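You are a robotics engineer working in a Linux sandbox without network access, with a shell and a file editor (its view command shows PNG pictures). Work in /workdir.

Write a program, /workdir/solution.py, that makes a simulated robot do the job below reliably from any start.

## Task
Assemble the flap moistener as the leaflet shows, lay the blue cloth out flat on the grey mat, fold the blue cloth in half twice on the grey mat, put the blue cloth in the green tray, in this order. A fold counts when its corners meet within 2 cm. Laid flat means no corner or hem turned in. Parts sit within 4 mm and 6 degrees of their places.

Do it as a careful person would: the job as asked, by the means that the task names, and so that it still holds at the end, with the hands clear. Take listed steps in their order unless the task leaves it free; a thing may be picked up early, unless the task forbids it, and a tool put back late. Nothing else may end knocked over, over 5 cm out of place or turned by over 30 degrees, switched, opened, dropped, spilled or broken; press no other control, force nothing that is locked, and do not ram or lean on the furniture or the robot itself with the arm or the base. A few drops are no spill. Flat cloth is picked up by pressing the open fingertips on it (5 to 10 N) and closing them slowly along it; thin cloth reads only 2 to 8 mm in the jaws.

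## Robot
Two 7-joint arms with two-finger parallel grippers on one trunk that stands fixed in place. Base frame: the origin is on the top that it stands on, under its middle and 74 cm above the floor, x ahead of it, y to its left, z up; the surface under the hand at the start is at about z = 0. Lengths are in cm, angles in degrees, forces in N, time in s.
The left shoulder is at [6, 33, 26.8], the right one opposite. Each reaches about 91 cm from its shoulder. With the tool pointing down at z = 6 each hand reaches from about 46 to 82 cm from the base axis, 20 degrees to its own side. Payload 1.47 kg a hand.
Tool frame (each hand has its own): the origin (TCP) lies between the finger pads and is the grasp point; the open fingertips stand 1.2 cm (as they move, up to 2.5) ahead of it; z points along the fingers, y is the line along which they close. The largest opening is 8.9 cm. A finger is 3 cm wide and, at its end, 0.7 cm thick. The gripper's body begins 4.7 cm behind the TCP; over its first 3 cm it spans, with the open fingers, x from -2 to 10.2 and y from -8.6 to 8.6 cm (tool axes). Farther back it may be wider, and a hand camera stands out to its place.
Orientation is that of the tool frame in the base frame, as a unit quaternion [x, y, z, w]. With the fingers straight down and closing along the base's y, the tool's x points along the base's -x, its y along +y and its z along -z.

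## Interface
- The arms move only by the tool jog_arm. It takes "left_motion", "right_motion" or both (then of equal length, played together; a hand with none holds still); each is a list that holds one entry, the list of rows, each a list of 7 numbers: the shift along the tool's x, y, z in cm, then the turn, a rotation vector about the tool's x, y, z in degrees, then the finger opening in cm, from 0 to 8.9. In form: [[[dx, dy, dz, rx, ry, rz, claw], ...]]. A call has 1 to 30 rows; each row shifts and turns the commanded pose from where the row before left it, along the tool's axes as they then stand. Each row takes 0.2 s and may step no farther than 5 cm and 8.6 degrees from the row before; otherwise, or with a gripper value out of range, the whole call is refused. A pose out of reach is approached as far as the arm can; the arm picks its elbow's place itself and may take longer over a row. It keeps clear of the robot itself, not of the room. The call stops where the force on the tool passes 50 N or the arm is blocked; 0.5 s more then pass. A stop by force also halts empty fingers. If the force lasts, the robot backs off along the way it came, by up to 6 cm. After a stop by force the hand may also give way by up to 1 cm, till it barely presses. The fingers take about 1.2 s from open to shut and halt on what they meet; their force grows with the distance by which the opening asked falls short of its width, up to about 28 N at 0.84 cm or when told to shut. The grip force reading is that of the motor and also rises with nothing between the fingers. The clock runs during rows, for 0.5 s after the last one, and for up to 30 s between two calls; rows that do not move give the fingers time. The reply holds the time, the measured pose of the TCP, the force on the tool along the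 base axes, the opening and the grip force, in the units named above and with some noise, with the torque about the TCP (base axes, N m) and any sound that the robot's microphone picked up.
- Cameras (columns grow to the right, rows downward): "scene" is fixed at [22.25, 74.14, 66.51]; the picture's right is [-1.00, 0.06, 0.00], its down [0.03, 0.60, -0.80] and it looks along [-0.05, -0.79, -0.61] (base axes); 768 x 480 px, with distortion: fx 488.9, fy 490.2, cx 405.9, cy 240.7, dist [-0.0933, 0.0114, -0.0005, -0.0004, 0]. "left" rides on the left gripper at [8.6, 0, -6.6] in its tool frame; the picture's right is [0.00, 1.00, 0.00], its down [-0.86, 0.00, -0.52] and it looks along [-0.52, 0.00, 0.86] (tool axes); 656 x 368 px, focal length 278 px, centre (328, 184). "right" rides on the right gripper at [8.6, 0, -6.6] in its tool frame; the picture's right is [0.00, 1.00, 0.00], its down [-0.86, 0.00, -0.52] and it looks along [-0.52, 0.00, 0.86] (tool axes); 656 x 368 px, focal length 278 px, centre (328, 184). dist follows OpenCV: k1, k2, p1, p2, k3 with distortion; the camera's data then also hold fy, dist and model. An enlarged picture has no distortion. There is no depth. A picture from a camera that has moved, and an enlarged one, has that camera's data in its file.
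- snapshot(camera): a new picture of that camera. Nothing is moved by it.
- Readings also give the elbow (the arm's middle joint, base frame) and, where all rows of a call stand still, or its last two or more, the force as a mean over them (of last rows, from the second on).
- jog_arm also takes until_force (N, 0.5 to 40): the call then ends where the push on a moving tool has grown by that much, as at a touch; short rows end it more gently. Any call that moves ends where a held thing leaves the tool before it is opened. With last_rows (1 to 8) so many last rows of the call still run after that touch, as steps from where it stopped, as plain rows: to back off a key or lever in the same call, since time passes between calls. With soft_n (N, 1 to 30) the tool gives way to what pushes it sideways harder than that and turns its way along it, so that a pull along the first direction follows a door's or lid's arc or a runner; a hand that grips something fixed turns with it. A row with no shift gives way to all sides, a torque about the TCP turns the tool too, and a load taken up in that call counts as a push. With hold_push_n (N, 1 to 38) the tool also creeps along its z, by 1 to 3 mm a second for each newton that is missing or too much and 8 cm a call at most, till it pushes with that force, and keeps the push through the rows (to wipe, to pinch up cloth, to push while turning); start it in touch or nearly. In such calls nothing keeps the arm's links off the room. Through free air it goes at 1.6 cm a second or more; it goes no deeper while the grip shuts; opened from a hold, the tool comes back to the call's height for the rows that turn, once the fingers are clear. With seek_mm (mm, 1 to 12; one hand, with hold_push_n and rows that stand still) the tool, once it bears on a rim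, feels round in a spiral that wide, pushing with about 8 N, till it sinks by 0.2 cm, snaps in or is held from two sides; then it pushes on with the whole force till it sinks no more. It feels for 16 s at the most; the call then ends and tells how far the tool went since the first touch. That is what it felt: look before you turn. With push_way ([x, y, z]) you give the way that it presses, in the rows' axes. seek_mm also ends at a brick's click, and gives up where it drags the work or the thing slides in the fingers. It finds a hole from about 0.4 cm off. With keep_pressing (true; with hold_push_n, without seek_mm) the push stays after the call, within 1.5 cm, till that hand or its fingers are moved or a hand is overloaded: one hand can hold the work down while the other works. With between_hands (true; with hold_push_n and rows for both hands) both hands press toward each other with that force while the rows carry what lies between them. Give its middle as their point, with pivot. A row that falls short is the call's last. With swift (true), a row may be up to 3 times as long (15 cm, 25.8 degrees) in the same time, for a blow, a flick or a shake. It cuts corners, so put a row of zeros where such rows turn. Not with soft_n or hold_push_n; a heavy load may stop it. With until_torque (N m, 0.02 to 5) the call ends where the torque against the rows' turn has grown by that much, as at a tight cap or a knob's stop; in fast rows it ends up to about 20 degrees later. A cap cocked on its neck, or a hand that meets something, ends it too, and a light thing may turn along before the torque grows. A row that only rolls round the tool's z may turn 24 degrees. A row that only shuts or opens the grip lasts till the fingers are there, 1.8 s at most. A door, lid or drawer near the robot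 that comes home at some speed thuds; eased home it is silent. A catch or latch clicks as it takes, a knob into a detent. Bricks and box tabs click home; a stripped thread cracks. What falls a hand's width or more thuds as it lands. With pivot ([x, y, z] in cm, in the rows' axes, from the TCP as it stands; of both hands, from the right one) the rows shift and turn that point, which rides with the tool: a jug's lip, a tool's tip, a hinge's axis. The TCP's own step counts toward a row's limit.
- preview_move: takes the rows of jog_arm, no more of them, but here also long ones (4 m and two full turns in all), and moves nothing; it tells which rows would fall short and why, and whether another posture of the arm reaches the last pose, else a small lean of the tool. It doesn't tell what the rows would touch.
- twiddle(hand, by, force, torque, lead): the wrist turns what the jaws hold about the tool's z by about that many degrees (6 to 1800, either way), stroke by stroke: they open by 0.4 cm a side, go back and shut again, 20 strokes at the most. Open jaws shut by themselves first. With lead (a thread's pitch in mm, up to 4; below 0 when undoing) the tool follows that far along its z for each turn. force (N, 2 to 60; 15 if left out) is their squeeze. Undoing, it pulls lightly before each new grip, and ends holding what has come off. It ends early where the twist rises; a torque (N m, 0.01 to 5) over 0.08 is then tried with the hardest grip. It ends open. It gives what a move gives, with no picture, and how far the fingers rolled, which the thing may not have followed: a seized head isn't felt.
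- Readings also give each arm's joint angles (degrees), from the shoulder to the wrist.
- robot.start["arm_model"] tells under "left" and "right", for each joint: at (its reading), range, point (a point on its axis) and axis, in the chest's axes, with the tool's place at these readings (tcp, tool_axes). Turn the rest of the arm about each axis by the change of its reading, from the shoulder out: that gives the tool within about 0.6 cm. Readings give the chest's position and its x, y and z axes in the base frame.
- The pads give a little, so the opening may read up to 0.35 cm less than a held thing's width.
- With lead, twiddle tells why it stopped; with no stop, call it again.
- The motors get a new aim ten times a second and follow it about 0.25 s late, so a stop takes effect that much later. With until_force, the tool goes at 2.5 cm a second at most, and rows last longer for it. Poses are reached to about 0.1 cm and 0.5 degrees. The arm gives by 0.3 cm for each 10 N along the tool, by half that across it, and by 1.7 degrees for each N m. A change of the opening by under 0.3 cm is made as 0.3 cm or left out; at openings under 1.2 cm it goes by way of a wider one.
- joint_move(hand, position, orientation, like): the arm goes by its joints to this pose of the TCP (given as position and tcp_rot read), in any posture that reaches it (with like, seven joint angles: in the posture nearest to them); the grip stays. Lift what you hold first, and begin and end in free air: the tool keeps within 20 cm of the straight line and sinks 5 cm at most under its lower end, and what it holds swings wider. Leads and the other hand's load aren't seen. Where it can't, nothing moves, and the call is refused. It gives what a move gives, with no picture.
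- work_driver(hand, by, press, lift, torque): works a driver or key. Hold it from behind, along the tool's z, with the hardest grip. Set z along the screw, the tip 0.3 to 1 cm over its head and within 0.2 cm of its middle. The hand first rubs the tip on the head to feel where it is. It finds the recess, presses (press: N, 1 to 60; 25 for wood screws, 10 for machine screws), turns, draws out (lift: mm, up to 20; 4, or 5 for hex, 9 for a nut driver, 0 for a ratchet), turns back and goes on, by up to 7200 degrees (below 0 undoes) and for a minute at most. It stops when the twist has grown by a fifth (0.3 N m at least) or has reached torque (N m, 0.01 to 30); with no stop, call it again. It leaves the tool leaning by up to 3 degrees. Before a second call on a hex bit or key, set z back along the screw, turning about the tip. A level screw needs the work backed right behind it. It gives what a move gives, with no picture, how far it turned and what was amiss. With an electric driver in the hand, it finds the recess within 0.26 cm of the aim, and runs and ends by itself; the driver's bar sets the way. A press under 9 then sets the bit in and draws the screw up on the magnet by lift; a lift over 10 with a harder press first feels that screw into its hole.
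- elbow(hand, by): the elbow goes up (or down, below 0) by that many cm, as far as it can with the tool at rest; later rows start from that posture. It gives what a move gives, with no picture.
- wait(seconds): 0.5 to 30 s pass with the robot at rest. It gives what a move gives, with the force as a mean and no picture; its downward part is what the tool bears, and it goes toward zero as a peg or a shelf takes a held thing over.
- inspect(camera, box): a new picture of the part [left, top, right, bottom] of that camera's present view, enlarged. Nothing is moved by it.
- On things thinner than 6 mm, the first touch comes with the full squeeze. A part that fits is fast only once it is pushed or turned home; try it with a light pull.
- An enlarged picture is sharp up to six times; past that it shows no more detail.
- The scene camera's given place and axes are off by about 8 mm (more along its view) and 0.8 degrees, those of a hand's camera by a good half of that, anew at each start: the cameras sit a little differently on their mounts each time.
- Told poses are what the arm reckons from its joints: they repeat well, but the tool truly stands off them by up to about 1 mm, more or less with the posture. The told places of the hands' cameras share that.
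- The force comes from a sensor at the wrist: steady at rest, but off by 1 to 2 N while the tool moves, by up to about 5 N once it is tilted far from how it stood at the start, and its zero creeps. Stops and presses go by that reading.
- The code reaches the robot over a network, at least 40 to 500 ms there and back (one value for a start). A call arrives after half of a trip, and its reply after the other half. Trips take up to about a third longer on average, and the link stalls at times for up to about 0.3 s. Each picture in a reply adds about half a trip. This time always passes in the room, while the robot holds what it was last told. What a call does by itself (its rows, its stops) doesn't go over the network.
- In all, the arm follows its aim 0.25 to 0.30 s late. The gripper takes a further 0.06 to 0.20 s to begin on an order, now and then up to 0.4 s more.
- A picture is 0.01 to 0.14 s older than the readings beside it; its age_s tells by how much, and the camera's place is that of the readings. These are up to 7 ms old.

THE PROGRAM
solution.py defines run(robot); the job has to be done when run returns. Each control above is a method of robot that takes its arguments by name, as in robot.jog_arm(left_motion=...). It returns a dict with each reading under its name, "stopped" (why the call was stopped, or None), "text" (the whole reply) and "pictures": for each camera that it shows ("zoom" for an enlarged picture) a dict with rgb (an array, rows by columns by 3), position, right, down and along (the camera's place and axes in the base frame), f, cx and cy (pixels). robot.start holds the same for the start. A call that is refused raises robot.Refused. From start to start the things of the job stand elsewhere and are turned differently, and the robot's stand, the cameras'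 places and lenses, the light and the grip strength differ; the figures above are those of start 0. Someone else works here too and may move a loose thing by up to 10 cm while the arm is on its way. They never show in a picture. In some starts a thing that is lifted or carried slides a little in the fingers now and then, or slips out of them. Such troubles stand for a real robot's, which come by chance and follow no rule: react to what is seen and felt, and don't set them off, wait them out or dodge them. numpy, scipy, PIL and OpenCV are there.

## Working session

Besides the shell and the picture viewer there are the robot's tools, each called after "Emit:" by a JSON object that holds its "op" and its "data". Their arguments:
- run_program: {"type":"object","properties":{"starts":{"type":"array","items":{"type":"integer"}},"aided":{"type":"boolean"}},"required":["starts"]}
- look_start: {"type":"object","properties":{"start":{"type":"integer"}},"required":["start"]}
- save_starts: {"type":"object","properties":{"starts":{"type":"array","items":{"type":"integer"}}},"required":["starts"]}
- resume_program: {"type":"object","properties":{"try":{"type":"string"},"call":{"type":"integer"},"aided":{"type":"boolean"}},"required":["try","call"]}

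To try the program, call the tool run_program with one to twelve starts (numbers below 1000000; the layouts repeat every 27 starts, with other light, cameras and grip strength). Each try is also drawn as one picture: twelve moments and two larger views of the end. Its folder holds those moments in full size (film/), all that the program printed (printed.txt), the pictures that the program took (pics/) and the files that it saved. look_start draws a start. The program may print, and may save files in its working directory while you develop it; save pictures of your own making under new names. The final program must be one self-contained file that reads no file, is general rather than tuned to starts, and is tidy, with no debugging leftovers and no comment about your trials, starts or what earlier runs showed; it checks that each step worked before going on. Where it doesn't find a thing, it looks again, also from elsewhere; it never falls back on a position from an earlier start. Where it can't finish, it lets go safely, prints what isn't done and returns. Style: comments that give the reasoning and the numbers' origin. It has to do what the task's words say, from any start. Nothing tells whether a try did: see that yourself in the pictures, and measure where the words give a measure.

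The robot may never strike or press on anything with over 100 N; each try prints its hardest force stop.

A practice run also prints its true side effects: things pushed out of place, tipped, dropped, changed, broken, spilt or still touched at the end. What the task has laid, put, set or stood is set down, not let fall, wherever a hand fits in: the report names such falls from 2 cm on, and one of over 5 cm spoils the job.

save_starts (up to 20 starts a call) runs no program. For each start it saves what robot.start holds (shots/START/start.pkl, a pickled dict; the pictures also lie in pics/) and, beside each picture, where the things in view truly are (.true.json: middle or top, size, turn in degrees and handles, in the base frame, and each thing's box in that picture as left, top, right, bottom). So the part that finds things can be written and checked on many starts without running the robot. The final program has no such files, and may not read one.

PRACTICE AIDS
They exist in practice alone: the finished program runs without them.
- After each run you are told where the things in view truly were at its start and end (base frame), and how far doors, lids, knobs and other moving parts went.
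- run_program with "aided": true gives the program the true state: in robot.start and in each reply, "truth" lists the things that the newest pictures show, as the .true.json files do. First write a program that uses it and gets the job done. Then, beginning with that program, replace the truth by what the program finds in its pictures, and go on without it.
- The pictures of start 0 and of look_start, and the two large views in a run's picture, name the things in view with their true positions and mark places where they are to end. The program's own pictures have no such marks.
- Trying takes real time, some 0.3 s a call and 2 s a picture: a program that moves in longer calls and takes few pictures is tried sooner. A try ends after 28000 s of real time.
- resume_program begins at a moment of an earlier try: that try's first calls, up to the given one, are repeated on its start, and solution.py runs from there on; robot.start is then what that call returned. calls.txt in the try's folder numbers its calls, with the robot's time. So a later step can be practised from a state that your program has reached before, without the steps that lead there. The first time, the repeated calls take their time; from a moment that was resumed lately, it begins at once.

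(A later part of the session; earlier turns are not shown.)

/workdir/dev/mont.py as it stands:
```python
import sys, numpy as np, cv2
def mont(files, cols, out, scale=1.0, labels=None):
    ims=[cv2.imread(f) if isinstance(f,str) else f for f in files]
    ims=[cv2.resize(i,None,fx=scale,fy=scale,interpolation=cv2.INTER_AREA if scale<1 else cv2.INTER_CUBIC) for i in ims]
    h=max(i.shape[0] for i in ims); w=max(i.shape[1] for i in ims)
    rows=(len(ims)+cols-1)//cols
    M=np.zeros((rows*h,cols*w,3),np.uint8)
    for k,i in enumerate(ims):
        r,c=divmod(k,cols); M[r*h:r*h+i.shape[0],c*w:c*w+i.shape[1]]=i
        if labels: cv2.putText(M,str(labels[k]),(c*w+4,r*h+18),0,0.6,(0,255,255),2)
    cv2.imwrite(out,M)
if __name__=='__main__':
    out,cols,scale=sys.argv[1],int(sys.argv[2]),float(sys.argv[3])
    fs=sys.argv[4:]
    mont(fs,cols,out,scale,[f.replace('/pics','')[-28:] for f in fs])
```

Emit:
{"op": "run_program", "data": {"starts": [13], "aided": true}}

```text
start 13: the program ran to its end; ended at 47 s after 32 calls; force stops 0; side effects: none; picture: runs/005_start13/film.png
truly, at the start (base frame, cm): moistener foot middle [11.2, -6.9, 0.8], turned -97.0 degrees; blue well middle [21.1, -21.2, 2.6], turned -96.0 degrees; felt wick middle [6.6, -19.4, 0.9], turned 94.0 degrees; white roller middle [28.4, -27.7, 2.2], turned -5.0 degrees; steel collar middle [36.2, -7.3, 0.6], turned 14.0 degrees; blue cloth middle [25.8, 22.7, 2.3], its own corners [[21.4, 24.4, 0.4], [24.5, 12.3, 0.2], [22.0, 21.9, 4.5], [22.3, 32.1, 0.1]], 22% lying open; grey mat top [28.3, 19.0, 0.0], turned -90.0 degrees; green tray top [34.4, -45.7, 0.4], turned -90.0 degrees; green tray middle [34.4, -45.7, 1.1], turned -90.0 degrees; roller chock middle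 [28.6, -27.7, 0.6], turned -96.0 degrees; moistener leaflet middle [63.9, -14.8, 13.3], turned -88.0 degrees
truly, at the end (base frame, cm): moistener foot middle [11.2, -6.9, 0.8], turned -97.0 degrees; blue well middle [21.1, -21.2, 2.6], turned -96.0 degrees; felt wick middle [6.6, -19.4, 0.9], turned 94.0 degrees; white roller middle [28.4, -27.7, 2.2], turned -5.0 degrees; steel collar middle [36.2, -7.3, 0.6], turned 14.0 degrees; blue cloth middle [25.8, 22.7, 2.3], its own corners [[21.4, 24.4, 0.4], [24.5, 12.3, 0.2], [22.0, 21.9, 4.5], [22.3, 32.1, 0.1]], 22% lying open; grey mat top [28.3, 19.0, 0.0], turned -90.0 degrees; yellow t-shirt middle [28.8, 54.4, 5.2], its own corners (two of the hem, then the upper outer ends) [[38.5, 57.5, 4.9], [38.2, 51.0, 5.5], [31.6, 48.8, 5.0], [31.0, 60.0, 5.0]], the middle of its top edge [38.7, 54.5, 4.7], 28% lying open; folded yellow t-shirt middle [30.6, 53.8, 3.0], turned -89.0 degrees; folded yellow t-shirt middle [30.1, 54.2, 1.0], turned -91.0 degrees
```

```bash
cd /workdir; d=$(ls -d runs/* | tail -1); ls $d; cut -c1-420 $d/log.txt; cd $d/pics; python3 /workdir/dev/mont.py /workdir/view/a.png 3 0.9 $(ls *.png | grep -v ^000 | tail -n +2)
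```

```text
calls.txt
film
film.png
log.txt
pics
printed.txt
solution.py
 2.1 [28.47, 20.03, 27.27] [0.9, 0.1, -0.1] 8.87 0.0 None ["left joints allow a turn about the tool's z of: [90.0, -360.0]"]
   cloth [[21.4, 24.4, 0.4], [24.5, 12.3, 0.2], [22.0, 21.9, 4.5], [22.3, 32.1, 0.1]] 0.22
 4.7 [38.95, 31.27, 27.74] [0.8, 0.6, -0.1] 8.87 0.1 None ["left hand out of reach, approached as far as the arm can: row 6 (row 6: the arm would meet the robot's body; short by 2.9 cm and 7.0 degrees)", "left joints allow a turn about the tool's z of: [0.0, -360.0]"]
zero 8.8 [38.01, -0.01, 20.02] [-0.3, -0.2, -0.1] 8.87 0.0 None ["right joints allow a turn about the tool's z of: [360.0, -40.0]"]
zero 9.8 [38.0, -0.01, 20.02] [-0.3, -0.3, 0.0] 8.87 0.1 None ["right joints allow a turn about the tool's z of: [360.0, -40.0]"]
above 11.7 [37.97, 5.01, 2.18] [0.1, -0.2, 0.1] 8.87 0.1 None ["right joints allow a turn about the tool's z of: [310.0, -40.0]"]
stopped stopped in row 7 (right hand): the force on the tool changed by as much as was asked; the commanded pose now lies on the row's line, as far along as the tool got
touch 1.20 13.9 [38.06, 4.93, 1.2] [0.4, -0.2, 0.8] 8.87 0.0 stopped in row 7 (right hand): the force on the tool changed by as much as was asked; the commanded pose now lies on the row's line, as far along as the tool got ["right joints allow a turn about the tool's z of: [310.0, -40.0]", "stopped in row 7 (right hand): the force on the tool changed by as much as was asked; the commanded pose now lies on the row's l
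zero 15.1 [38.05, 4.93, 1.21] [0.2, -0.3, 0.6] 8.87 0.0 None ["right joints allow a turn about the tool's z of: [310.0, -40.0]"]
up 16.3 [38.04, 4.94, 5.18] [0.1, -0.2, 0.0] 8.87 0.2 None ["right joints allow a turn about the tool's z of: [320.0, -40.0]"]
above 17.9 [37.94, 5.06, 3.43] [-0.1, -0.4, 0.0] 4.03 0.1 None ["right joints allow a turn about the tool's z of: [310.0, -40.0]"]
stopped stopped in row 7 (right hand): the force on the tool changed by as much as was asked; the commanded pose now lies on the row's line, as far along as the tool got
touch 2.39 20.2 [38.05, 5.03, 2.39] [0.0, -0.4, 0.8] 4.03 0.0 stopped in row 7 (right hand): the force on the tool changed by as much as was asked; the commanded pose now lies on the row's line, as far along as the tool got ["right joints allow a turn about the tool's z of: [310.0, -40.0]", "stopped in row 7 (right hand): the force on the tool changed by as much as was asked; the commanded pose now lies on the row's 
zero 21.4 [37.94, 5.0, 2.38] [-0.2, 0.0, 0.0] 4.03 0.1 None ["right joints allow a turn about the tool's z of: [310.0, -40.0]"]
up 22.6 [37.97, 5.01, 6.39] [0.2, -0.3, 0.2] 4.03 0.0 None ["right joints allow a turn about the tool's z of: [320.0, -40.0]"]
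above 24.2 [38.01, 5.02, 3.44] [-0.4, -0.1, 0.2] 0.0 20.1 None ["right joints allow a turn about the tool's z of: [310.0, -40.0]"]
stopped stopped in row 7 (right hand): the force on the tool changed by as much as was asked; the commanded pose now lies on the row's line, as far along as the tool got
touch 2.42 26.5 [38.0, 5.07, 2.42] [-0.2, -0.3, 0.5] 0.0 20.9 stopped in row 7 (right hand): the force on the tool changed by as much as was asked; the commanded pose now lies on the row's line, as far along as the tool got ["right joints allow a turn about the tool's z of: [310.0, -40.0]", "stopped in row 7 (right hand): the force on the tool changed by as much as was asked; the commanded pose now lies on the row's 
zero 27.7 [38.01, 5.07, 2.42] [-0.2, 0.0, 0.2] 0.0 21.0 None ["right joints allow a turn about the tool's z of: [310.0, -40.0]"]
up 29.0 [38.03, 5.04, 6.48] [0.1, -0.2, 0.4] 0.0 21.3 None ["right joints allow a turn about the tool's z of: [320.0, -40.0]"]
above 31.9 [27.65, 12.32, 12.19] [-0.1, 0.0, 0.1] 4.0 0.0 None ['right hand out of reach, approached as far as the arm can: row 1 (row 1: joint 1 at its end (1 is at the shoulder); short by 2.9 cm and 3.0 degrees)', "right joints allow a turn about the tool's z of: [330.0, -20.0]"]
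touch 34.8 [27.91, 12.29, 10.82] [-0.2, -0.3, 0.2] 4.0 0.1 None ['right hand out of reach, approached as far as the arm can: row 8 (row 8: joint 1 at its end (1 is at the shoulder); short by 0.3 cm and 0.0 degrees)', "right joints allow a turn about the tool's z of: [330.0, -20.0]"]
pinch 36.8 [28.02, 12.27, 9.46] [-0.3, -0.2, 0.0] 3.6 0.1 None ['right hand out of reach, approached as far as the arm can: row 5 (row 5: joint 1 at its end (1 is at the shoulder); short by 0.0 cm and 0.0 degrees)', "right joints allow a turn about the tool's z of: [320.0, -20.0]"]
   cloth [[21.4, 24.4, 0.4], [24.5, 12.3, 0.2], [22.0, 21.9, 4.5], [22.3, 32.1, 0.1]] 0.22
lift 38.8 [28.05, 12.28, 9.81] [-0.1, -0.2, -0.1] 0.0 22.8 None ['right hand out of reach, approached as far as the arm can: row 1 (row 1: joint 1 at its end (1 is at the shoulder); short by 1.6 cm and 0.0 degrees)', "right joints allow a turn about the tool's z of: [330.0, -20.0]"]
   cloth [[21.4, 24.4, 0.4], [24.5, 12.3, 0.2], [22.0, 21.9, 4.5], [22.3, 32.1, 0.1]] 0.22
lift 42.2 [28.02, 13.58, 27.06] [-0.1, -0.3, 0.2] 0.0 22.9 None ['right hand out of reach, approached as far as the arm can: row 10 (row 10: joint 1 at its end (1 is at the shoulder); short by 1.8 cm and 0.0 degrees)', "right joints allow a turn about the tool's z of: [350.0, -10.0]"]
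   cloth [[21.4, 24.4, 0.4], [24.5, 12.3, 0.2], [22.0, 21.9, 4.5], [22.3, 32.1, 0.1]] 0.22
 46.5 [28.01, 13.57, 27.03] [-0.3, -0.3, 0.1] 0.0 22.5 None []
   cloth [[21.4, 24.4, 0.4], [24.5, 12.3, 0.2], [22.0, 21.9, 4.5], [22.3, 32.1, 0.1]] 0.22
```

View /workdir/view/a.png

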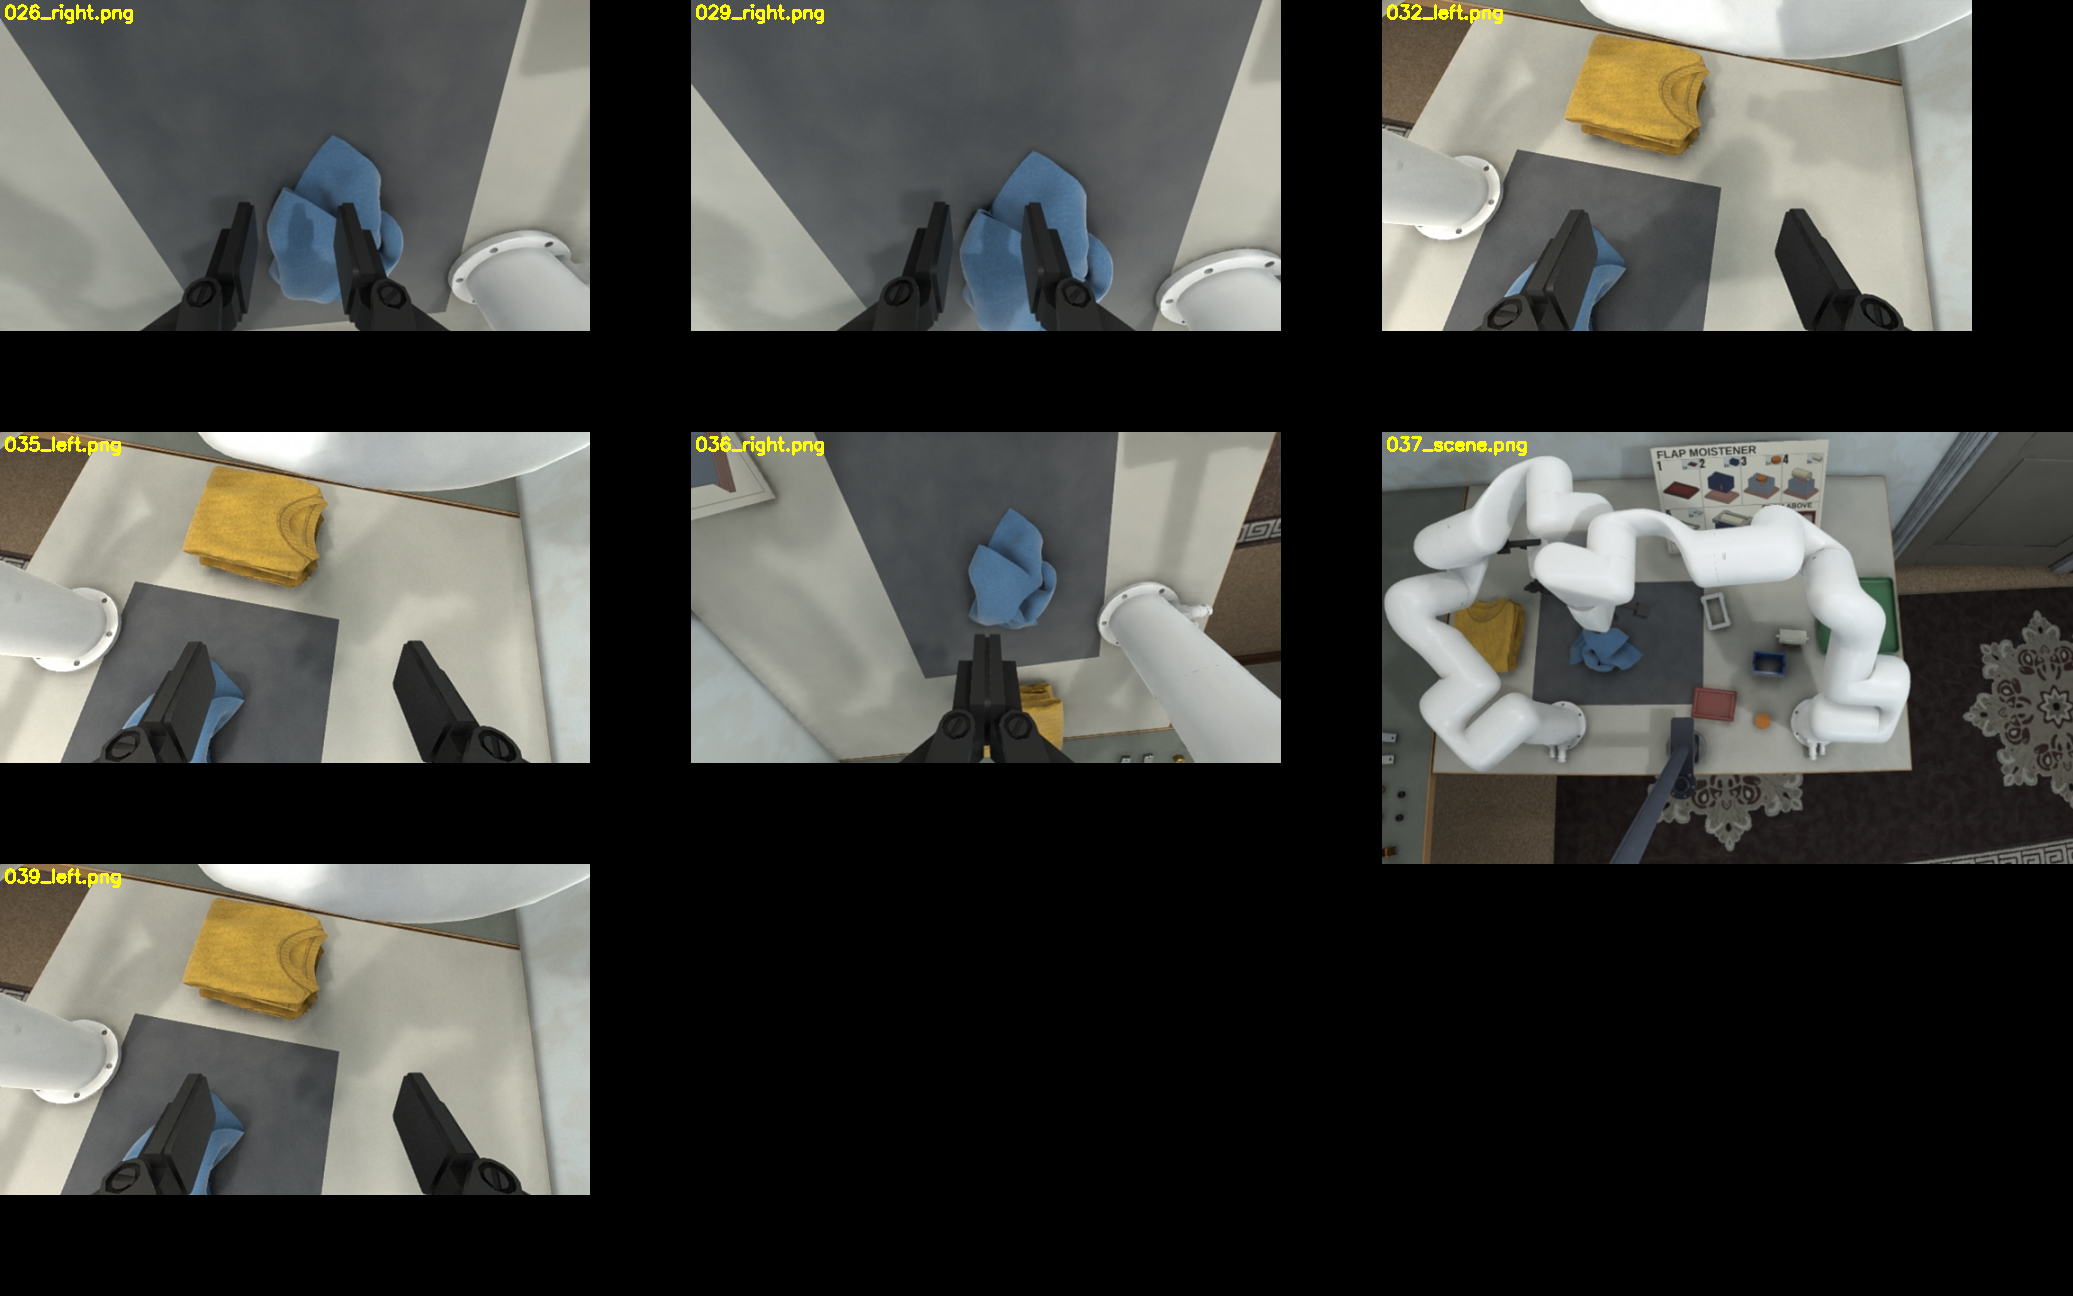

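```bash
cd /workdir
cat > dev/lib0.py <<'E'
import numpy as np, cv2, json, pickle, builtins
from scipy.spatial.transform import Rotation as Rot
_log=open('log.txt','w')
def print(*a): builtins.print(*a,file=_log,flush=True)
np.set_printoptions(precision=2,suppress=True,linewidth=200)
def tip(o): return 5.5*np.sqrt(1-((o-1.807)/11)**2)-3.004
def down(yaw=0.0, pitch=0.0, roll=0.0):
    R0=np.array([[-1,0,0],[0,1,0],[0,0,-1.]])
    return Rot.from_euler('z',yaw,degrees=True).as_matrix()@R0@Rot.from_euler('y',pitch,degrees=True).as_matrix()@Rot.from_euler('x',roll,degrees=True).as_matrix()
def rodr(a,t):
    K=np.array([[0,-a[2],a[1]],[a[2],0,-a[0]],[-a[1],a[0],0]]); return np.eye(3)+np.sin(t)*K+(1-np.cos(t))*K@K
class Kin:
    def __init__(s,m,chest):
        s.at=np.array(m['at']); s.lim=np.array(m['range']); s.pt=np.array(m['point'])+chest; s.ax=np.array(m['axis']); s.ax/=np.linalg.norm(s.ax,axis=1)[:,None]
        s.tcp=np.array(m['tcp'])+chest; s.R=Rot.from_matrix(np.array(m['tool_axes']).T).as_matrix()
    def fk(s,q):
        R=np.eye(3);t=np.zeros(3);P=[];A=[]
        for i in range(7):
            P.append(R@s.pt[i]+t);A.append(R@s.ax[i])
            Ri=rodr(s.ax[i],np.radians(q[i]-s.at[i])); t=t+R@(s.pt[i]-Ri@s.pt[i]); R=R@Ri
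        return R@s.tcp+t,R@s.R,np.array(P),np.array(A)
    def ik(s,p,R,q0,q3=0):
        q=np.array(q0,float); q[2]=q3; free=[0,1,3,4,5,6]
        for it in range(60):
            pp,RR,P,A=s.fk(q)
            e=np.r_[(p-pp)/30,Rot.from_matrix(R@RR.T).as_rotvec()]
            if np.abs(e).max()<1e-3: break
            J=np.r_[np.cross(A,pp-P).T/30,A.T][:,free]
            d=J.T@np.linalg.solve(J@J.T+1e-3*np.eye(6),e); d*=min(1,0.4/np.abs(d).max())
            q[free]+=np.degrees(d)
        else: return None
        q[6]=(q[6]+180)%360-180
        return q if ((q>s.lim[:,0])&(q<s.lim[:,1])).all() else None
    def solve(s,p,R,q3=0):
        az=np.degrees(np.arctan2(p[1]-s.pt[0,1],p[0]-s.pt[0,0]))*s.ax[0,2]
        q=np.array([az,0,0,100,0,80,0.]); RR=s.fk(q)[1]
        M=RR.T@R; q[6]=np.degrees(np.arctan2(M[1,0]-M[0,1],M[0,0]+M[1,1]))*np.sign(s.fk(q)[3][6]@RR[:,2])
        return s.ik(np.array(p,float),R,q,q3)
class Bot:
    def __init__(s, robot):
        s.r=robot; s.last=robot.start; s.claw={h:robot.start[h+'_opening'] for h in('left','right')}
        s.kin={h:Kin(robot.start['arm_model'][h],np.array(robot.start['chest position'])) for h in s.claw}
    def pose(s,h):
        return np.array(s.last[h+'_position']), Rot.from_quat(s.last[h+'_tcp_rot']).as_matrix()
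    def rows(s,p0,R0,p1,R1,claw,step=4.0,ang=8.0,n=None):
        rv=Rot.from_matrix(R0.T@R1).as_rotvec(degrees=True)
        n=n or int(max(1,np.ceil(np.linalg.norm(p1-p0)/step),np.ceil(np.linalg.norm(rv)/ang)))
        out=[];R=R0.copy();dR=Rot.from_rotvec(rv/n,degrees=True).as_matrix()
        for i in range(n):
            out.append([*map(float,R.T@(p1-p0)/n),*map(float,rv/n),float(min(8.9,claw))]);R=R@dR
        return out
    def jog(s,h,rows,**k):
        for i in range(0,len(rows),30):
            s.last=s.r.jog_arm(**{h+'_motion':[rows[i:i+30]]},**k)
            if s.last['stopped']: break
        return s.last
    def go(s,h,p,R=None,claw=None,step=4.0,ang=8.0,**k):
        p0,R0=s.pose(h)
        if claw is not None: s.claw[h]=claw
        R=R0 if R is None else R
        return s.jog(h,s.rows(p0,R0,np.array(p,float),R,s.claw[h],step,ang),**k)
    def go2(s,pl,pr,Rl=None,Rr=None,step=3,**k):
        (a,A),(b,B)=s.pose('left'),s.pose('right'); Rl=A if Rl is None else Rl; Rr=B if Rr is None else Rr
        pl=np.array(pl,float);pr=np.array(pr,float)
        n=max(len(s.rows(a,A,pl,Rl,0,step)),len(s.rows(b,B,pr,Rr,0,step)))
        L=s.rows(a,A,pl,Rl,s.claw['left'],n=n);Rr_=s.rows(b,B,pr,Rr,s.claw['right'],n=n)
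        for i in range(0,n,30): s.last=s.r.jog_arm(left_motion=[L[i:i+30]],right_motion=[Rr_[i:i+30]],**k)
    def jm(s,h,p,R,q3=0):
        q=s.kin[h].solve(np.array(p,float),R,q3)
        k={} if q is None else dict(like=[float(x) for x in q])
        try: s.last=s.r.joint_move(hand=h,position=[float(x) for x in p],orientation=[float(x) for x in Rot.from_matrix(R).as_quat()],**k)
        except s.r.Refused as e: print('refused',h,p,q,e); return False
        print('jm',h,q,s.last[h+'_joint angles']); return True
    def cam_pose(s,target,dist,R):
        c=np.array([8.6,0,-6.6]); a=np.array([-0.52,0,0.856]); a/=np.linalg.norm(a)
        return np.array(target)-R@a*dist-R@c
    def snap(s,c):
        s.pic=s.r.snapshot(camera=c); t=truth(s.pic).get('blue cloth',{}); print('   cloth',t.get('own_corners'),t.get('lies_open')); return t
    def show(b,h,tag=''):
        l=b.last; print(tag,l['time_s'],l[h+'_position'],l[h+'_wrist_force'],l[h+'_opening'],l[h+'_gripper_force'],[x[:200] for x in l['text'].split('\n') if not x.startswith(('left_','right_','chest','time_s')) and 'joints allow' not in x])
    def pinch(b,h,p,R,o=4,f=7):
        b.go(h,[*p[:2],tip(o)+1.5],R,claw=o)
        b.jog(h,[[0,0,0.2,0,0,0,o]]*12,until_force=3); b.show(h,'touch')
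        b.jog(h,[[0,0,0,0,0,0,o]]*3+[[0,0,0,0,0,0,float(x)] for x in np.linspace(o,0,11)]+[[0,0,0,0,0,0,0]]*2,hold_push_n=f); b.show(h,'pinch'); b.claw[h]=0
def truth(d):
    t={}
    for x in d.get('truth',[]): t.setdefault(x['name'],{}).update(x)
    return t
E
cat dev/lib0.py > solution.py; cat >> solution.py <<'E'
def run(robot):
    b=Bot(robot); T=truth(robot.start); c=np.array(T['blue cloth']['centre']); oc=np.array(T['blue cloth']['own_corners'])
    for h in b.kin:
        q=b.last[h+'_joint angles']; print(b.kin[h].fk(q)[:2],b.pose(h)); print(b.kin[h].fk(np.zeros(7)))
    b.jm('left',[48,42,25],down(-130,-30)); b.show('left')
    k=oc[1]; d=c[:2]-k[:2]; d/=np.linalg.norm(d); p=k[:2]+d*2
    b.jm('right',[*p,14],down(-90)); b.show('right')
    b.pinch('right',p,down(-90)); b.snap('right')
    b.go('right',[*p,20],step=2);b.show('right','lift'); b.snap('left')
    b.go('right',[28,15,46],step=2);b.show('right','lift'); b.snap('left')
    b.snap('right');b.snap('scene')
    b.last=robot.wait(seconds=2); b.show('right')
    b.snap('left')
E
cat > dev/last.sh <<'E'
#!/bin/bash
# log and montage of the newest run: last.sh cols scale [pattern]
cd /workdir; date; d=$(ls -d runs/* | sort -t/ -k2 -n | tail -1); echo $d; cut -c1-${W:-300} $d/log.txt | tail -${N:-60}; cd $d/pics; python3 /workdir/dev/mont.py /workdir/view/a.png ${1:-3} ${2:-0.8} $(ls *.png | grep -v ^000 | grep -E "${3:-.}" | tail -${M:-30})
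E
chmod +x dev/last.sh
```

```text
(no output)
```

Emit:
{"op": "run_program", "data": {"starts": [13], "aided": true}}

```text
start 13: the program ran to its end; ended at 30 s after 14 calls; force stops 0; side effects: blotting cloth is still touched; picture: runs/006_start13/film.png
truly, at the start (base frame, cm): moistener foot middle [11.2, -6.9, 0.8], turned -97.0 degrees; blue well middle [21.1, -21.2, 2.6], turned -96.0 degrees; felt wick middle [6.6, -19.4, 0.9], turned 94.0 degrees; white roller middle [28.4, -27.7, 2.2], turned -5.0 degrees; steel collar middle [36.2, -7.3, 0.6], turned 14.0 degrees; blue cloth middle [25.8, 22.7, 2.3], its own corners [[21.4, 24.4, 0.4], [24.5, 12.3, 0.2], [22.0, 21.9, 4.5], [22.3, 32.1, 0.1]], 22% lying open; grey mat top [28.3, 19.0, 0.0], turned -90.0 degrees; green tray top [34.4, -45.7, 0.4], turned -90.0 degrees; green tray middle [34.4, -45.7, 1.1], turned -90.0 degrees; roller chock middle [28.6, -27.7, 0.6], turned -96.0 degrees; moistener leaflet middle [63.9, -14.8, 13.3], turned -88.0 degrees
truly, at the end (base frame, cm): moistener foot middle [11.2, -6.9, 0.8], turned -97.0 degrees; blue well middle [21.1, -21.2, 2.6], turned -96.0 degrees; felt wick middle [6.6, -19.4, 0.9], turned 94.0 degrees; white roller middle [28.4, -27.7, 2.2], turned -5.0 degrees; steel collar middle [36.2, -7.3, 0.6], turned 14.0 degrees; blue cloth middle [28.2, 17.3, 27.6], its own corners [[27.5, 10.7, 21.0], [28.0, 13.6, 44.8], [27.9, 9.1, 21.1], [29.2, 22.9, 9.6]], 17% lying open; grey mat top [28.3, 19.0, 0.0], turned -90.0 degrees; green tray top [34.4, -45.7, 0.4], turned -90.0 degrees; yellow t-shirt middle [28.8, 54.4, 5.2], its own corners (two of the hem, then the upper outer ends) [[38.5, 57.5, 4.9], [38.2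, 51.0, 5.5], [31.6, 48.8, 5.0], [31.0, 60.0, 5.0]], the middle of its top edge [38.7, 54.5, 4.7], 28% lying open; folded yellow t-shirt middle [30.6, 53.8, 3.0], turned -89.0 degrees; folded yellow t-shirt middle [30.1, 54.2, 1.0], turned -91.0 degrees
```

```bash
/workdir/dev/last.sh 3 0.8
```

```text
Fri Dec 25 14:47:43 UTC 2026
runs/006_start13
(array([38.77,  5.2 , 29.45]), array([[-1.,  0., -0.],
       [ 0.,  1.,  0.],
       [ 0.,  0., -1.]])) (array([38.79,  5.19, 29.45]), array([[-1.,  0.,  0.],
       [ 0.,  1.,  0.],
       [ 0.,  0., -1.]]))
(array([ -4.12,  32.99, 115.02]), array([[-1.,  0.,  0.],
       [-0., -1., -0.],
       [ 0., -0.,  1.]]), array([[  5.99,  33.  ,  26.79],
       [  5.99,  33.  ,  26.79],
       [  5.99,  33.  ,  56.09],
       [ 11.24,  33.  ,  56.1 ],
       [  3.49,  33.  ,  90.34],
       [  3.49,  33.  ,  90.34],
       [ -4.12,  33.  , 100.04]]), array([[ 0.,  0., -1.],
       [ 0.,  1.,  0.],
       [-0., -0., -1.],
       [-0.,  1.,  0.],
       [-0., -0., -1.],
       [-0.,  1.,  0.],
       [-0.,  0., -1.]]))
(array([ 43.66, -35.61,  27.44]), array([[-1.,  0.,  0.],
       [ 0.,  1., -0.],
       [-0., -0., -1.]])) (array([ 43.63, -35.61,  27.43]), array([[-1.,  0.,  0.],
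       [ 0.,  1.,  0.],
       [ 0.,  0., -1.]]))
(array([ -4.09, -33.01, 115.02]), array([[-1., -0., -0.],
       [ 0., -1., -0.],
       [-0., -0.,  1.]]), array([[  5.99, -33.  ,  26.79],
       [  5.99, -33.  ,  26.79],
       [  5.99, -32.99,  56.09],
       [ 11.25, -33.  ,  56.09],
       [  3.5 , -33.  ,  90.34],
       [  3.5 , -33.  ,  90.34],
       [ -4.09, -33.  , 100.04]]), array([[ 0.,  0.,  1.],
       [-0.,  1.,  0.],
       [-0.,  0.,  1.],
       [ 0.,  1., -0.],
       [ 0., -0.,  1.],
       [ 0.,  1.,  0.],
       [-0., -0.,  1.]]))
jm left [-20.51  12.75   0.    97.32  14.34  96.41  27.73] [-18.2, 12.8, -2.7, 97.2, 14.8, 96.6, 27.5]
 4.2 [48.01, 42.02, 25.04] [0.4, -0.2, 0.3] 8.87 0.0 []
jm right [ 68.37  13.06   0.   115.81   0.01  51.13 -21.64] [69.7, 13.2, -1.4, 115.7, 0.5, 51.3, -22.1]
 8.0 [24.67, 14.31, 13.99] [0.0, -0.4, 0.4] 8.87 0.0 []
touch 12.2 [24.87, 14.26, 2.59] [0.1, -0.2, 1.1] 4.03 0.6 ["stopped in row 9 (right hand): the force on the tool changed by as much as was asked; the commanded pose now lies on the row's line, as far along as the tool got"]
pinch 18.5 [24.91, 14.46, 2.6] [0.0, -0.2, 6.3] 0.16 28.0 []
   cloth [[21.4, 24.4, 0.5], [24.9, 13.2, 1.4], [22.6, 21.2, 4.3], [22.3, 32.1, 0.1]] 0.21
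lift 21.6 [24.79, 14.16, 19.58] [-0.2, -0.1, -0.4] 0.16 27.5 []
   cloth [[20.4, 20.9, 0.1], [24.7, 12.8, 18.3], [40.1, 13.4, 0.1], [22.3, 32.0, 0.1]] 0.38
lift 25.7 [28.01, 14.92, 45.98] [0.2, -0.1, -0.6] 0.16 29.1 []
   cloth [[27.7, 11.2, 20.9], [28.0, 13.6, 44.8], [27.7, 9.7, 20.9], [28.9, 22.0, 9.5]] 0.16
   cloth [[27.4, 10.4, 21.1], [28.0, 13.6, 44.8], [28.0, 8.6, 21.2], [28.8, 23.4, 9.7]] 0.17
   cloth [[27.6, 11.1, 20.9], [28.0, 13.6, 44.8], [27.8, 9.6, 20.9], [29.0, 22.2, 9.5]] 0.16
 29.9 [28.01, 14.93, 45.98] [-0.1, -0.2, -0.1] 0.16 27.5 []
   cloth [[27.5, 10.6, 21.0], [28.0, 13.6, 44.8], [28.0, 8.9, 21.2], [29.2, 22.8, 9.6]] 0.17
```

View /workdir/view/a.png

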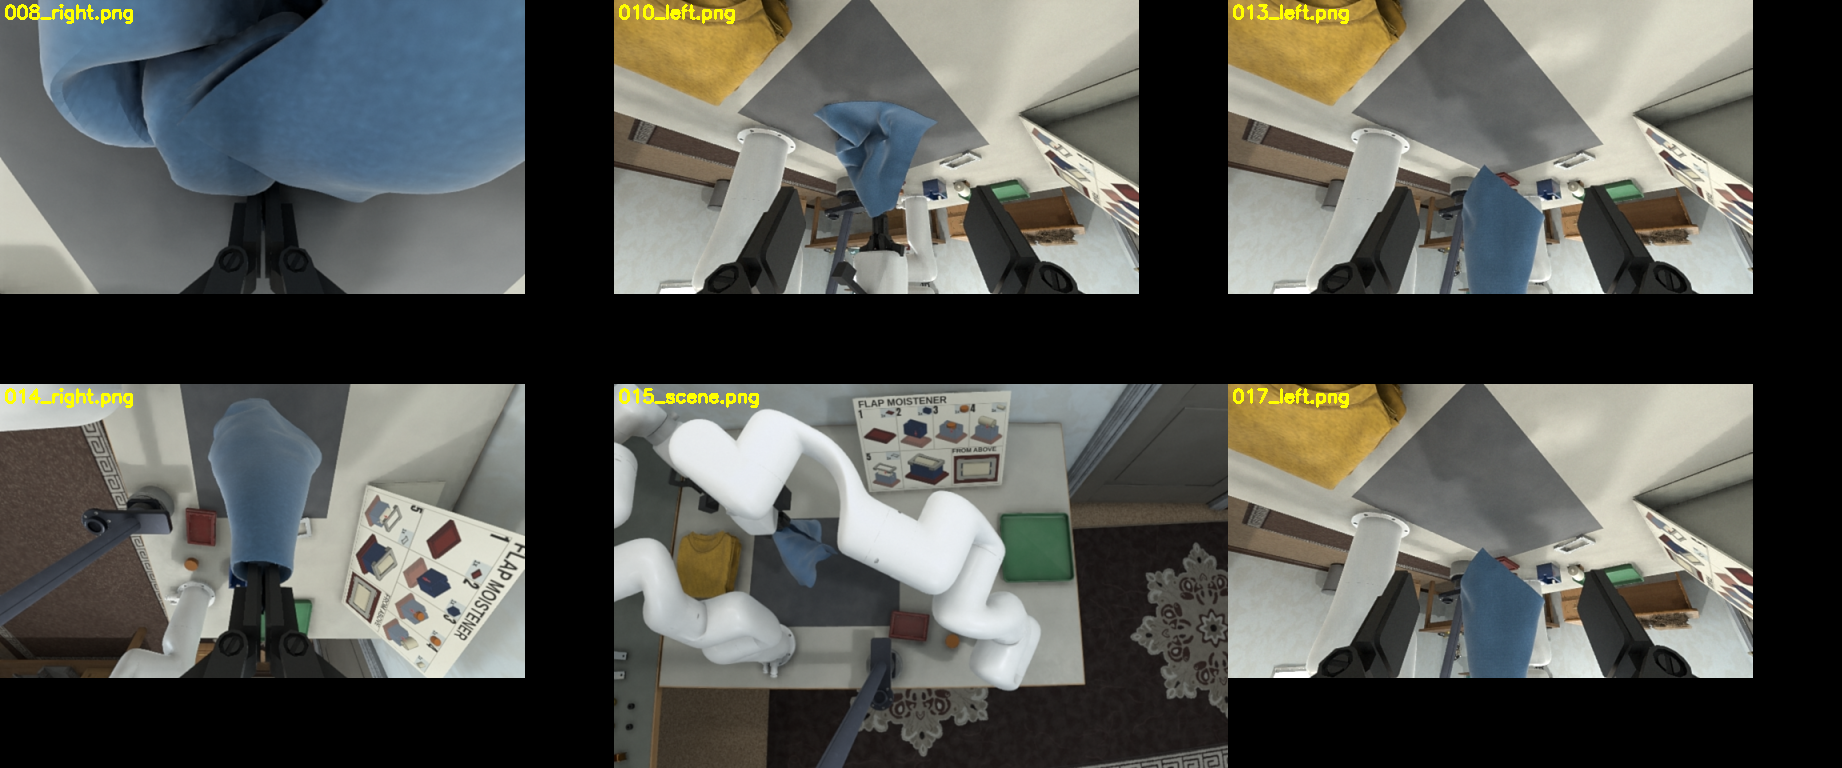

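```bash
cd /workdir
python3 - <<'E'
import json,pickle,numpy as np,cv2
M=np.full((2*420,4*480,3),255,np.uint8)
sel=[3,8,12,18,22,25,6,0]
for s in range(27):
    t={}
    for c in ['scene','left','right']:
        for x in json.load(open(f'shots/{s}/pics/000_{c}.true.json'))['things']:
            t.setdefault(x['name'],{}).update(x)
    print(s,t.get('grey mat',{}).get('top'),end='; ')
    if s in sel:
        k=sel.index(s); ox,oy=(k%4)*480+240,(k//4)*420+340
        P=lambda p:(int(ox-p[1]*3.3),int(oy-p[0]*3.3))
        for n,x in t.items():
            c=x.get('centre',x.get('top'))
            if 'size' in x:
                sz=x['size'][:2] if n!='white roller' else [3.8,8.8]; a=np.radians(x['yaw']);R=np.array([[np.cos(a),-np.sin(a)],[np.sin(a),np.cos(a)]])
                pts=np.array([[1,1],[1,-1],[-1,-1],[-1,1]])*np.array(sz)/2@R.T+c[:2]
                cv2.polylines(M,[np.array([P(p) for p in pts])],True,(0,0,0) if 'mat' not in n else (0,0,255),1)
            if 'cloth' in n: cv2.circle(M,P(c),30,(255,0,0),1)
        for p,r in (((6,33),6.5),((6,-33),6.5),((0,0),6)): cv2.circle(M,P(p),int(r*3.3),(0,150,0),2)
        cv2.putText(M,str(s),(ox-230,oy-300),0,1,(0,0,0),2)
cv2.imwrite('view/a.png',cv2.resize(M,None,fx=0.8,fy=0.8,interpolation=cv2.INTER_AREA))
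E
```

```text
0 None; 1 [28.3, 19.0, 0.0]; 2 [28.3, 24.0, 0.0]; 3 None; 4 None; 5 [28.3, 19.0, 0.0]; 6 [16.0, 6.6, 0.0]; 7 None; 8 [13.6, -9.0, 0.0]; 9 [23.3, 14.0, 0.0]; 10 [28.3, 19.0, 0.0]; 11 [28.3, 19.0, 0.0]; 12 None; 13 [28.3, 19.0, 0.0]; 14 [28.3, 19.0, 0.0]; 15 [28.3, 19.0, 0.0]; 16 None; 17 None; 18 None; 19 None; 20 [28.3, 24.0, 0.0]; 21 None; 22 [13.6, -9.0, 0.0]; 23 [28.3, 19.0, 0.0]; 24 [28.3, 19.0, 0.0]; 25 [13.6, -9.0, 0.0]; 26 [28.3, 19.0, 0.0]; 
```

View /workdir/view/a.png

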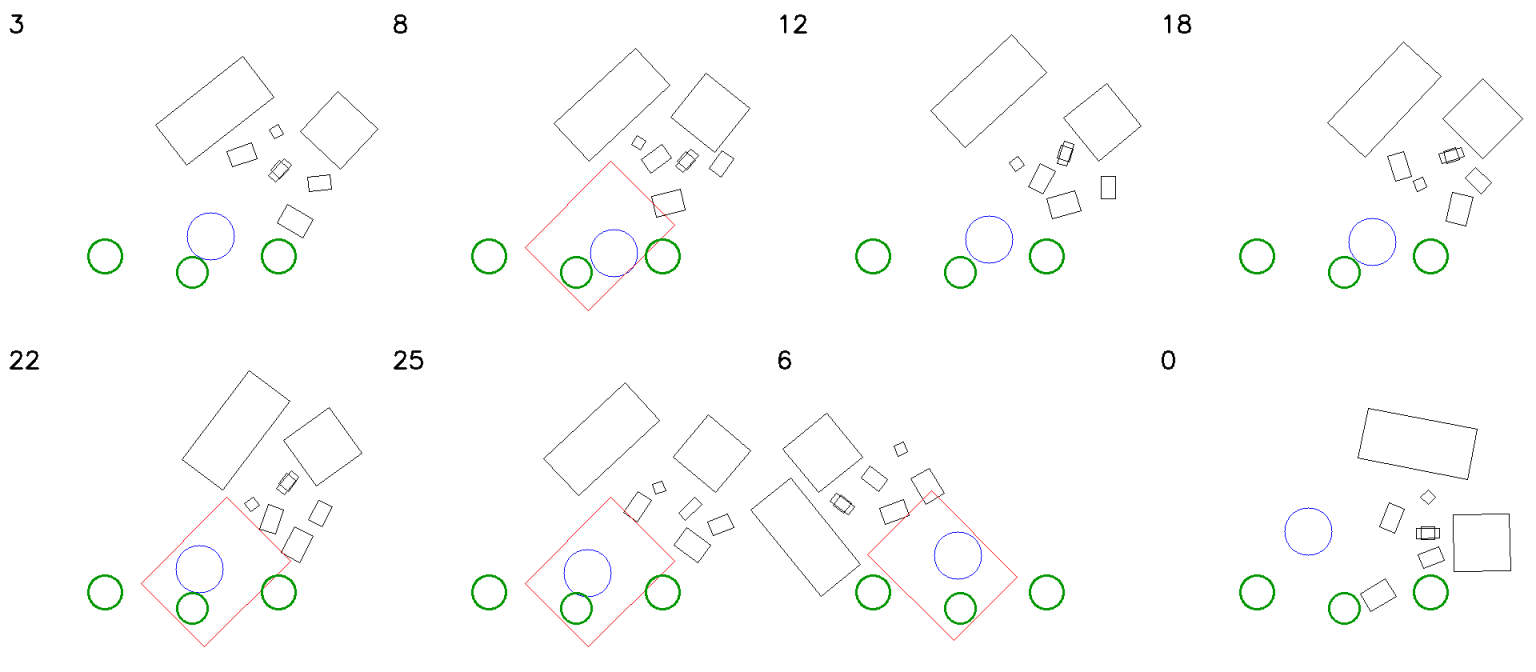

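```bash
cd /workdir
cat > dev/geo.py <<'E'
import numpy as np, cv2, pickle, json
def load(s): return pickle.load(open(f'/workdir/shots/{s}/start.pkl','rb'))
def proj(c,P):
    P=np.atleast_2d(P)-c['position']; z=P@c['along']; x=P@c['right']/z; y=P@c['down']/z
    if 'dist' in c:
        k1,k2,p1,p2,k3=c['dist']; r2=x*x+y*y; g=1+k1*r2+k2*r2**2+k3*r2**3
        x,y=x*g+2*p1*x*y+p2*(r2+2*x*x), y*g+p1*(r2+2*y*y)+2*p2*x*y
    return np.c_[c['f']*x+c['cx'],c.get('fy',c['f'])*y+c['cy']],z
def ray(c,u):
    K=np.array([[c['f'],0,c['cx']],[0,c.get('fy',c['f']),c['cy']],[0,0,1.]])
    x,y=cv2.undistortPoints(np.array([[u]],float),K,np.array(c.get('dist',[0]*5),float))[0,0]
    d=x*c['right']+y*c['down']+c['along']; return d/np.linalg.norm(d)
def tri(obs):
    A=np.zeros((3,3));b=np.zeros(3)
    for c,u in obs:
        d=ray(c,u);M=np.eye(3)-np.outer(d,d);A+=M;b+=M@c['position']
    return np.linalg.solve(A,b)
E
cat > dev/caps.py <<'E'
import sys; sys.path.insert(0,'dev')
from geo import *; from mont import mont
def Rz(a): a=np.radians(a);c,s=np.cos(a),np.sin(a);return np.array([[c,-s,0],[s,c,0],[0,0,1]])
def Ry(a): a=np.radians(a);c,s=np.cos(a),np.sin(a);return np.array([[c,0,s],[0,1,0],[-s,0,c]])
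PT=np.array([[0,0,26.8],[0,0,26.8],[0,0,56.1],[5.25,0,56.1],[-2.5,0,90.35],[-2.5,0,90.35],[-10.1,0,100.05]])
def frames(q,h):
    sg=-1 if h=='left' else 1; R=np.eye(3);t=np.array([6,-33*sg,0.]);F=[(R,t)]
    for i in range(7):
        Ri=Rz(sg*q[i]) if i%2==0 else Ry(q[i]); t=t+R@(PT[i]-Ri@PT[i]);R=R@Ri;F.append((R,t))
    return F
# link, a, b, r  (zero pose)
CAP=[(0,(0,0,0),(0,0,16),5.2),(1,(0,0,16),(0,0,26.8),5),(1,(0,0,26.8),(0,9,26.8),5),(2,(0,9,26.8),(0,9,36),4.6),(2,(0,9,36),(0,0,42),4.6),(2,(0,0,42),(0,0,50),4.6),
(3,(0,0,50),(5.25,0,56.1),4.6),(3,(5.25,0,56.1),(5.25,8,56.1),4.6),(4,(5.25,8,56.1),(-2.5,6,62),4.4),(4,(-2.5,6,62),(-2.5,0,68),4.4),(4,(-2.5,0,68),(-2.5,0,76),4.2),
(5,(-2.5,0,76),(-2.5,7,84),3.5),(5,(-2.5,7,84),(-2.5,7,90.35),3.5),(6,(-2.5,7,90.35),(-2.5,-1,90.35),4.2),(6,(-2.5,0,90.35),(-10.1,0,90.35),4.2),(6,(-10.1,0,90.35),(-10.1,0,104),4.2)]
MAST=[((0,0,0),(0,0,8),6),((-6,0,12),(6,0,12),3.5),((-1,0,14),(-10,0,100),2.5)]
def draw(im,c,a,b,r,col):
    P=np.linspace(a,b,12); u,z=proj(c,P); m=np.zeros(im.shape[:2],np.uint8)
    for uu,zz in zip(u,z):
        if zz>10 and abs(uu).max()<1500: cv2.circle(m,(int(uu[0]),int(uu[1])),int(c['f']*r/zz),1,-1)
    return m
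if __name__=='__main__':
    exec(open('dev/capdef.py').read())
    ims=[]
    for s in map(int,sys.argv[1:]):
        d=load(s);c=d['pictures']['scene'];im=c['rgb'][...,::-1].copy()
        for h in('left','right'):
            F=frames(d[h+'_joint angles'],h); m=0; my=np.array([1,SIDE[h],1])
            for l,a,b,r in CAP:
                R,t=F[l]; m=m|draw(im,c,R@(a*my)+t,R@(b*my)+t,r,0)
            cv2.drawContours(im,cv2.findContours(m,cv2.RETR_LIST,1)[0],-1,(0,0,255),1)
        m=0
        for a,b,r in MAST: m=m|draw(im,c,np.array(a),np.array(b),r,0)
        cv2.drawContours(im,cv2.findContours(m,cv2.RETR_LIST,1)[0],-1,(0,255,0),1)
        ims.append(im)
    mont(ims,2,'view/a.png',1.0)
E
echo "SIDE={'left':1,'right':1}" > dev/capdef.py; python3 dev/caps.py 13 14 10 8
```

```text
(no output)
```

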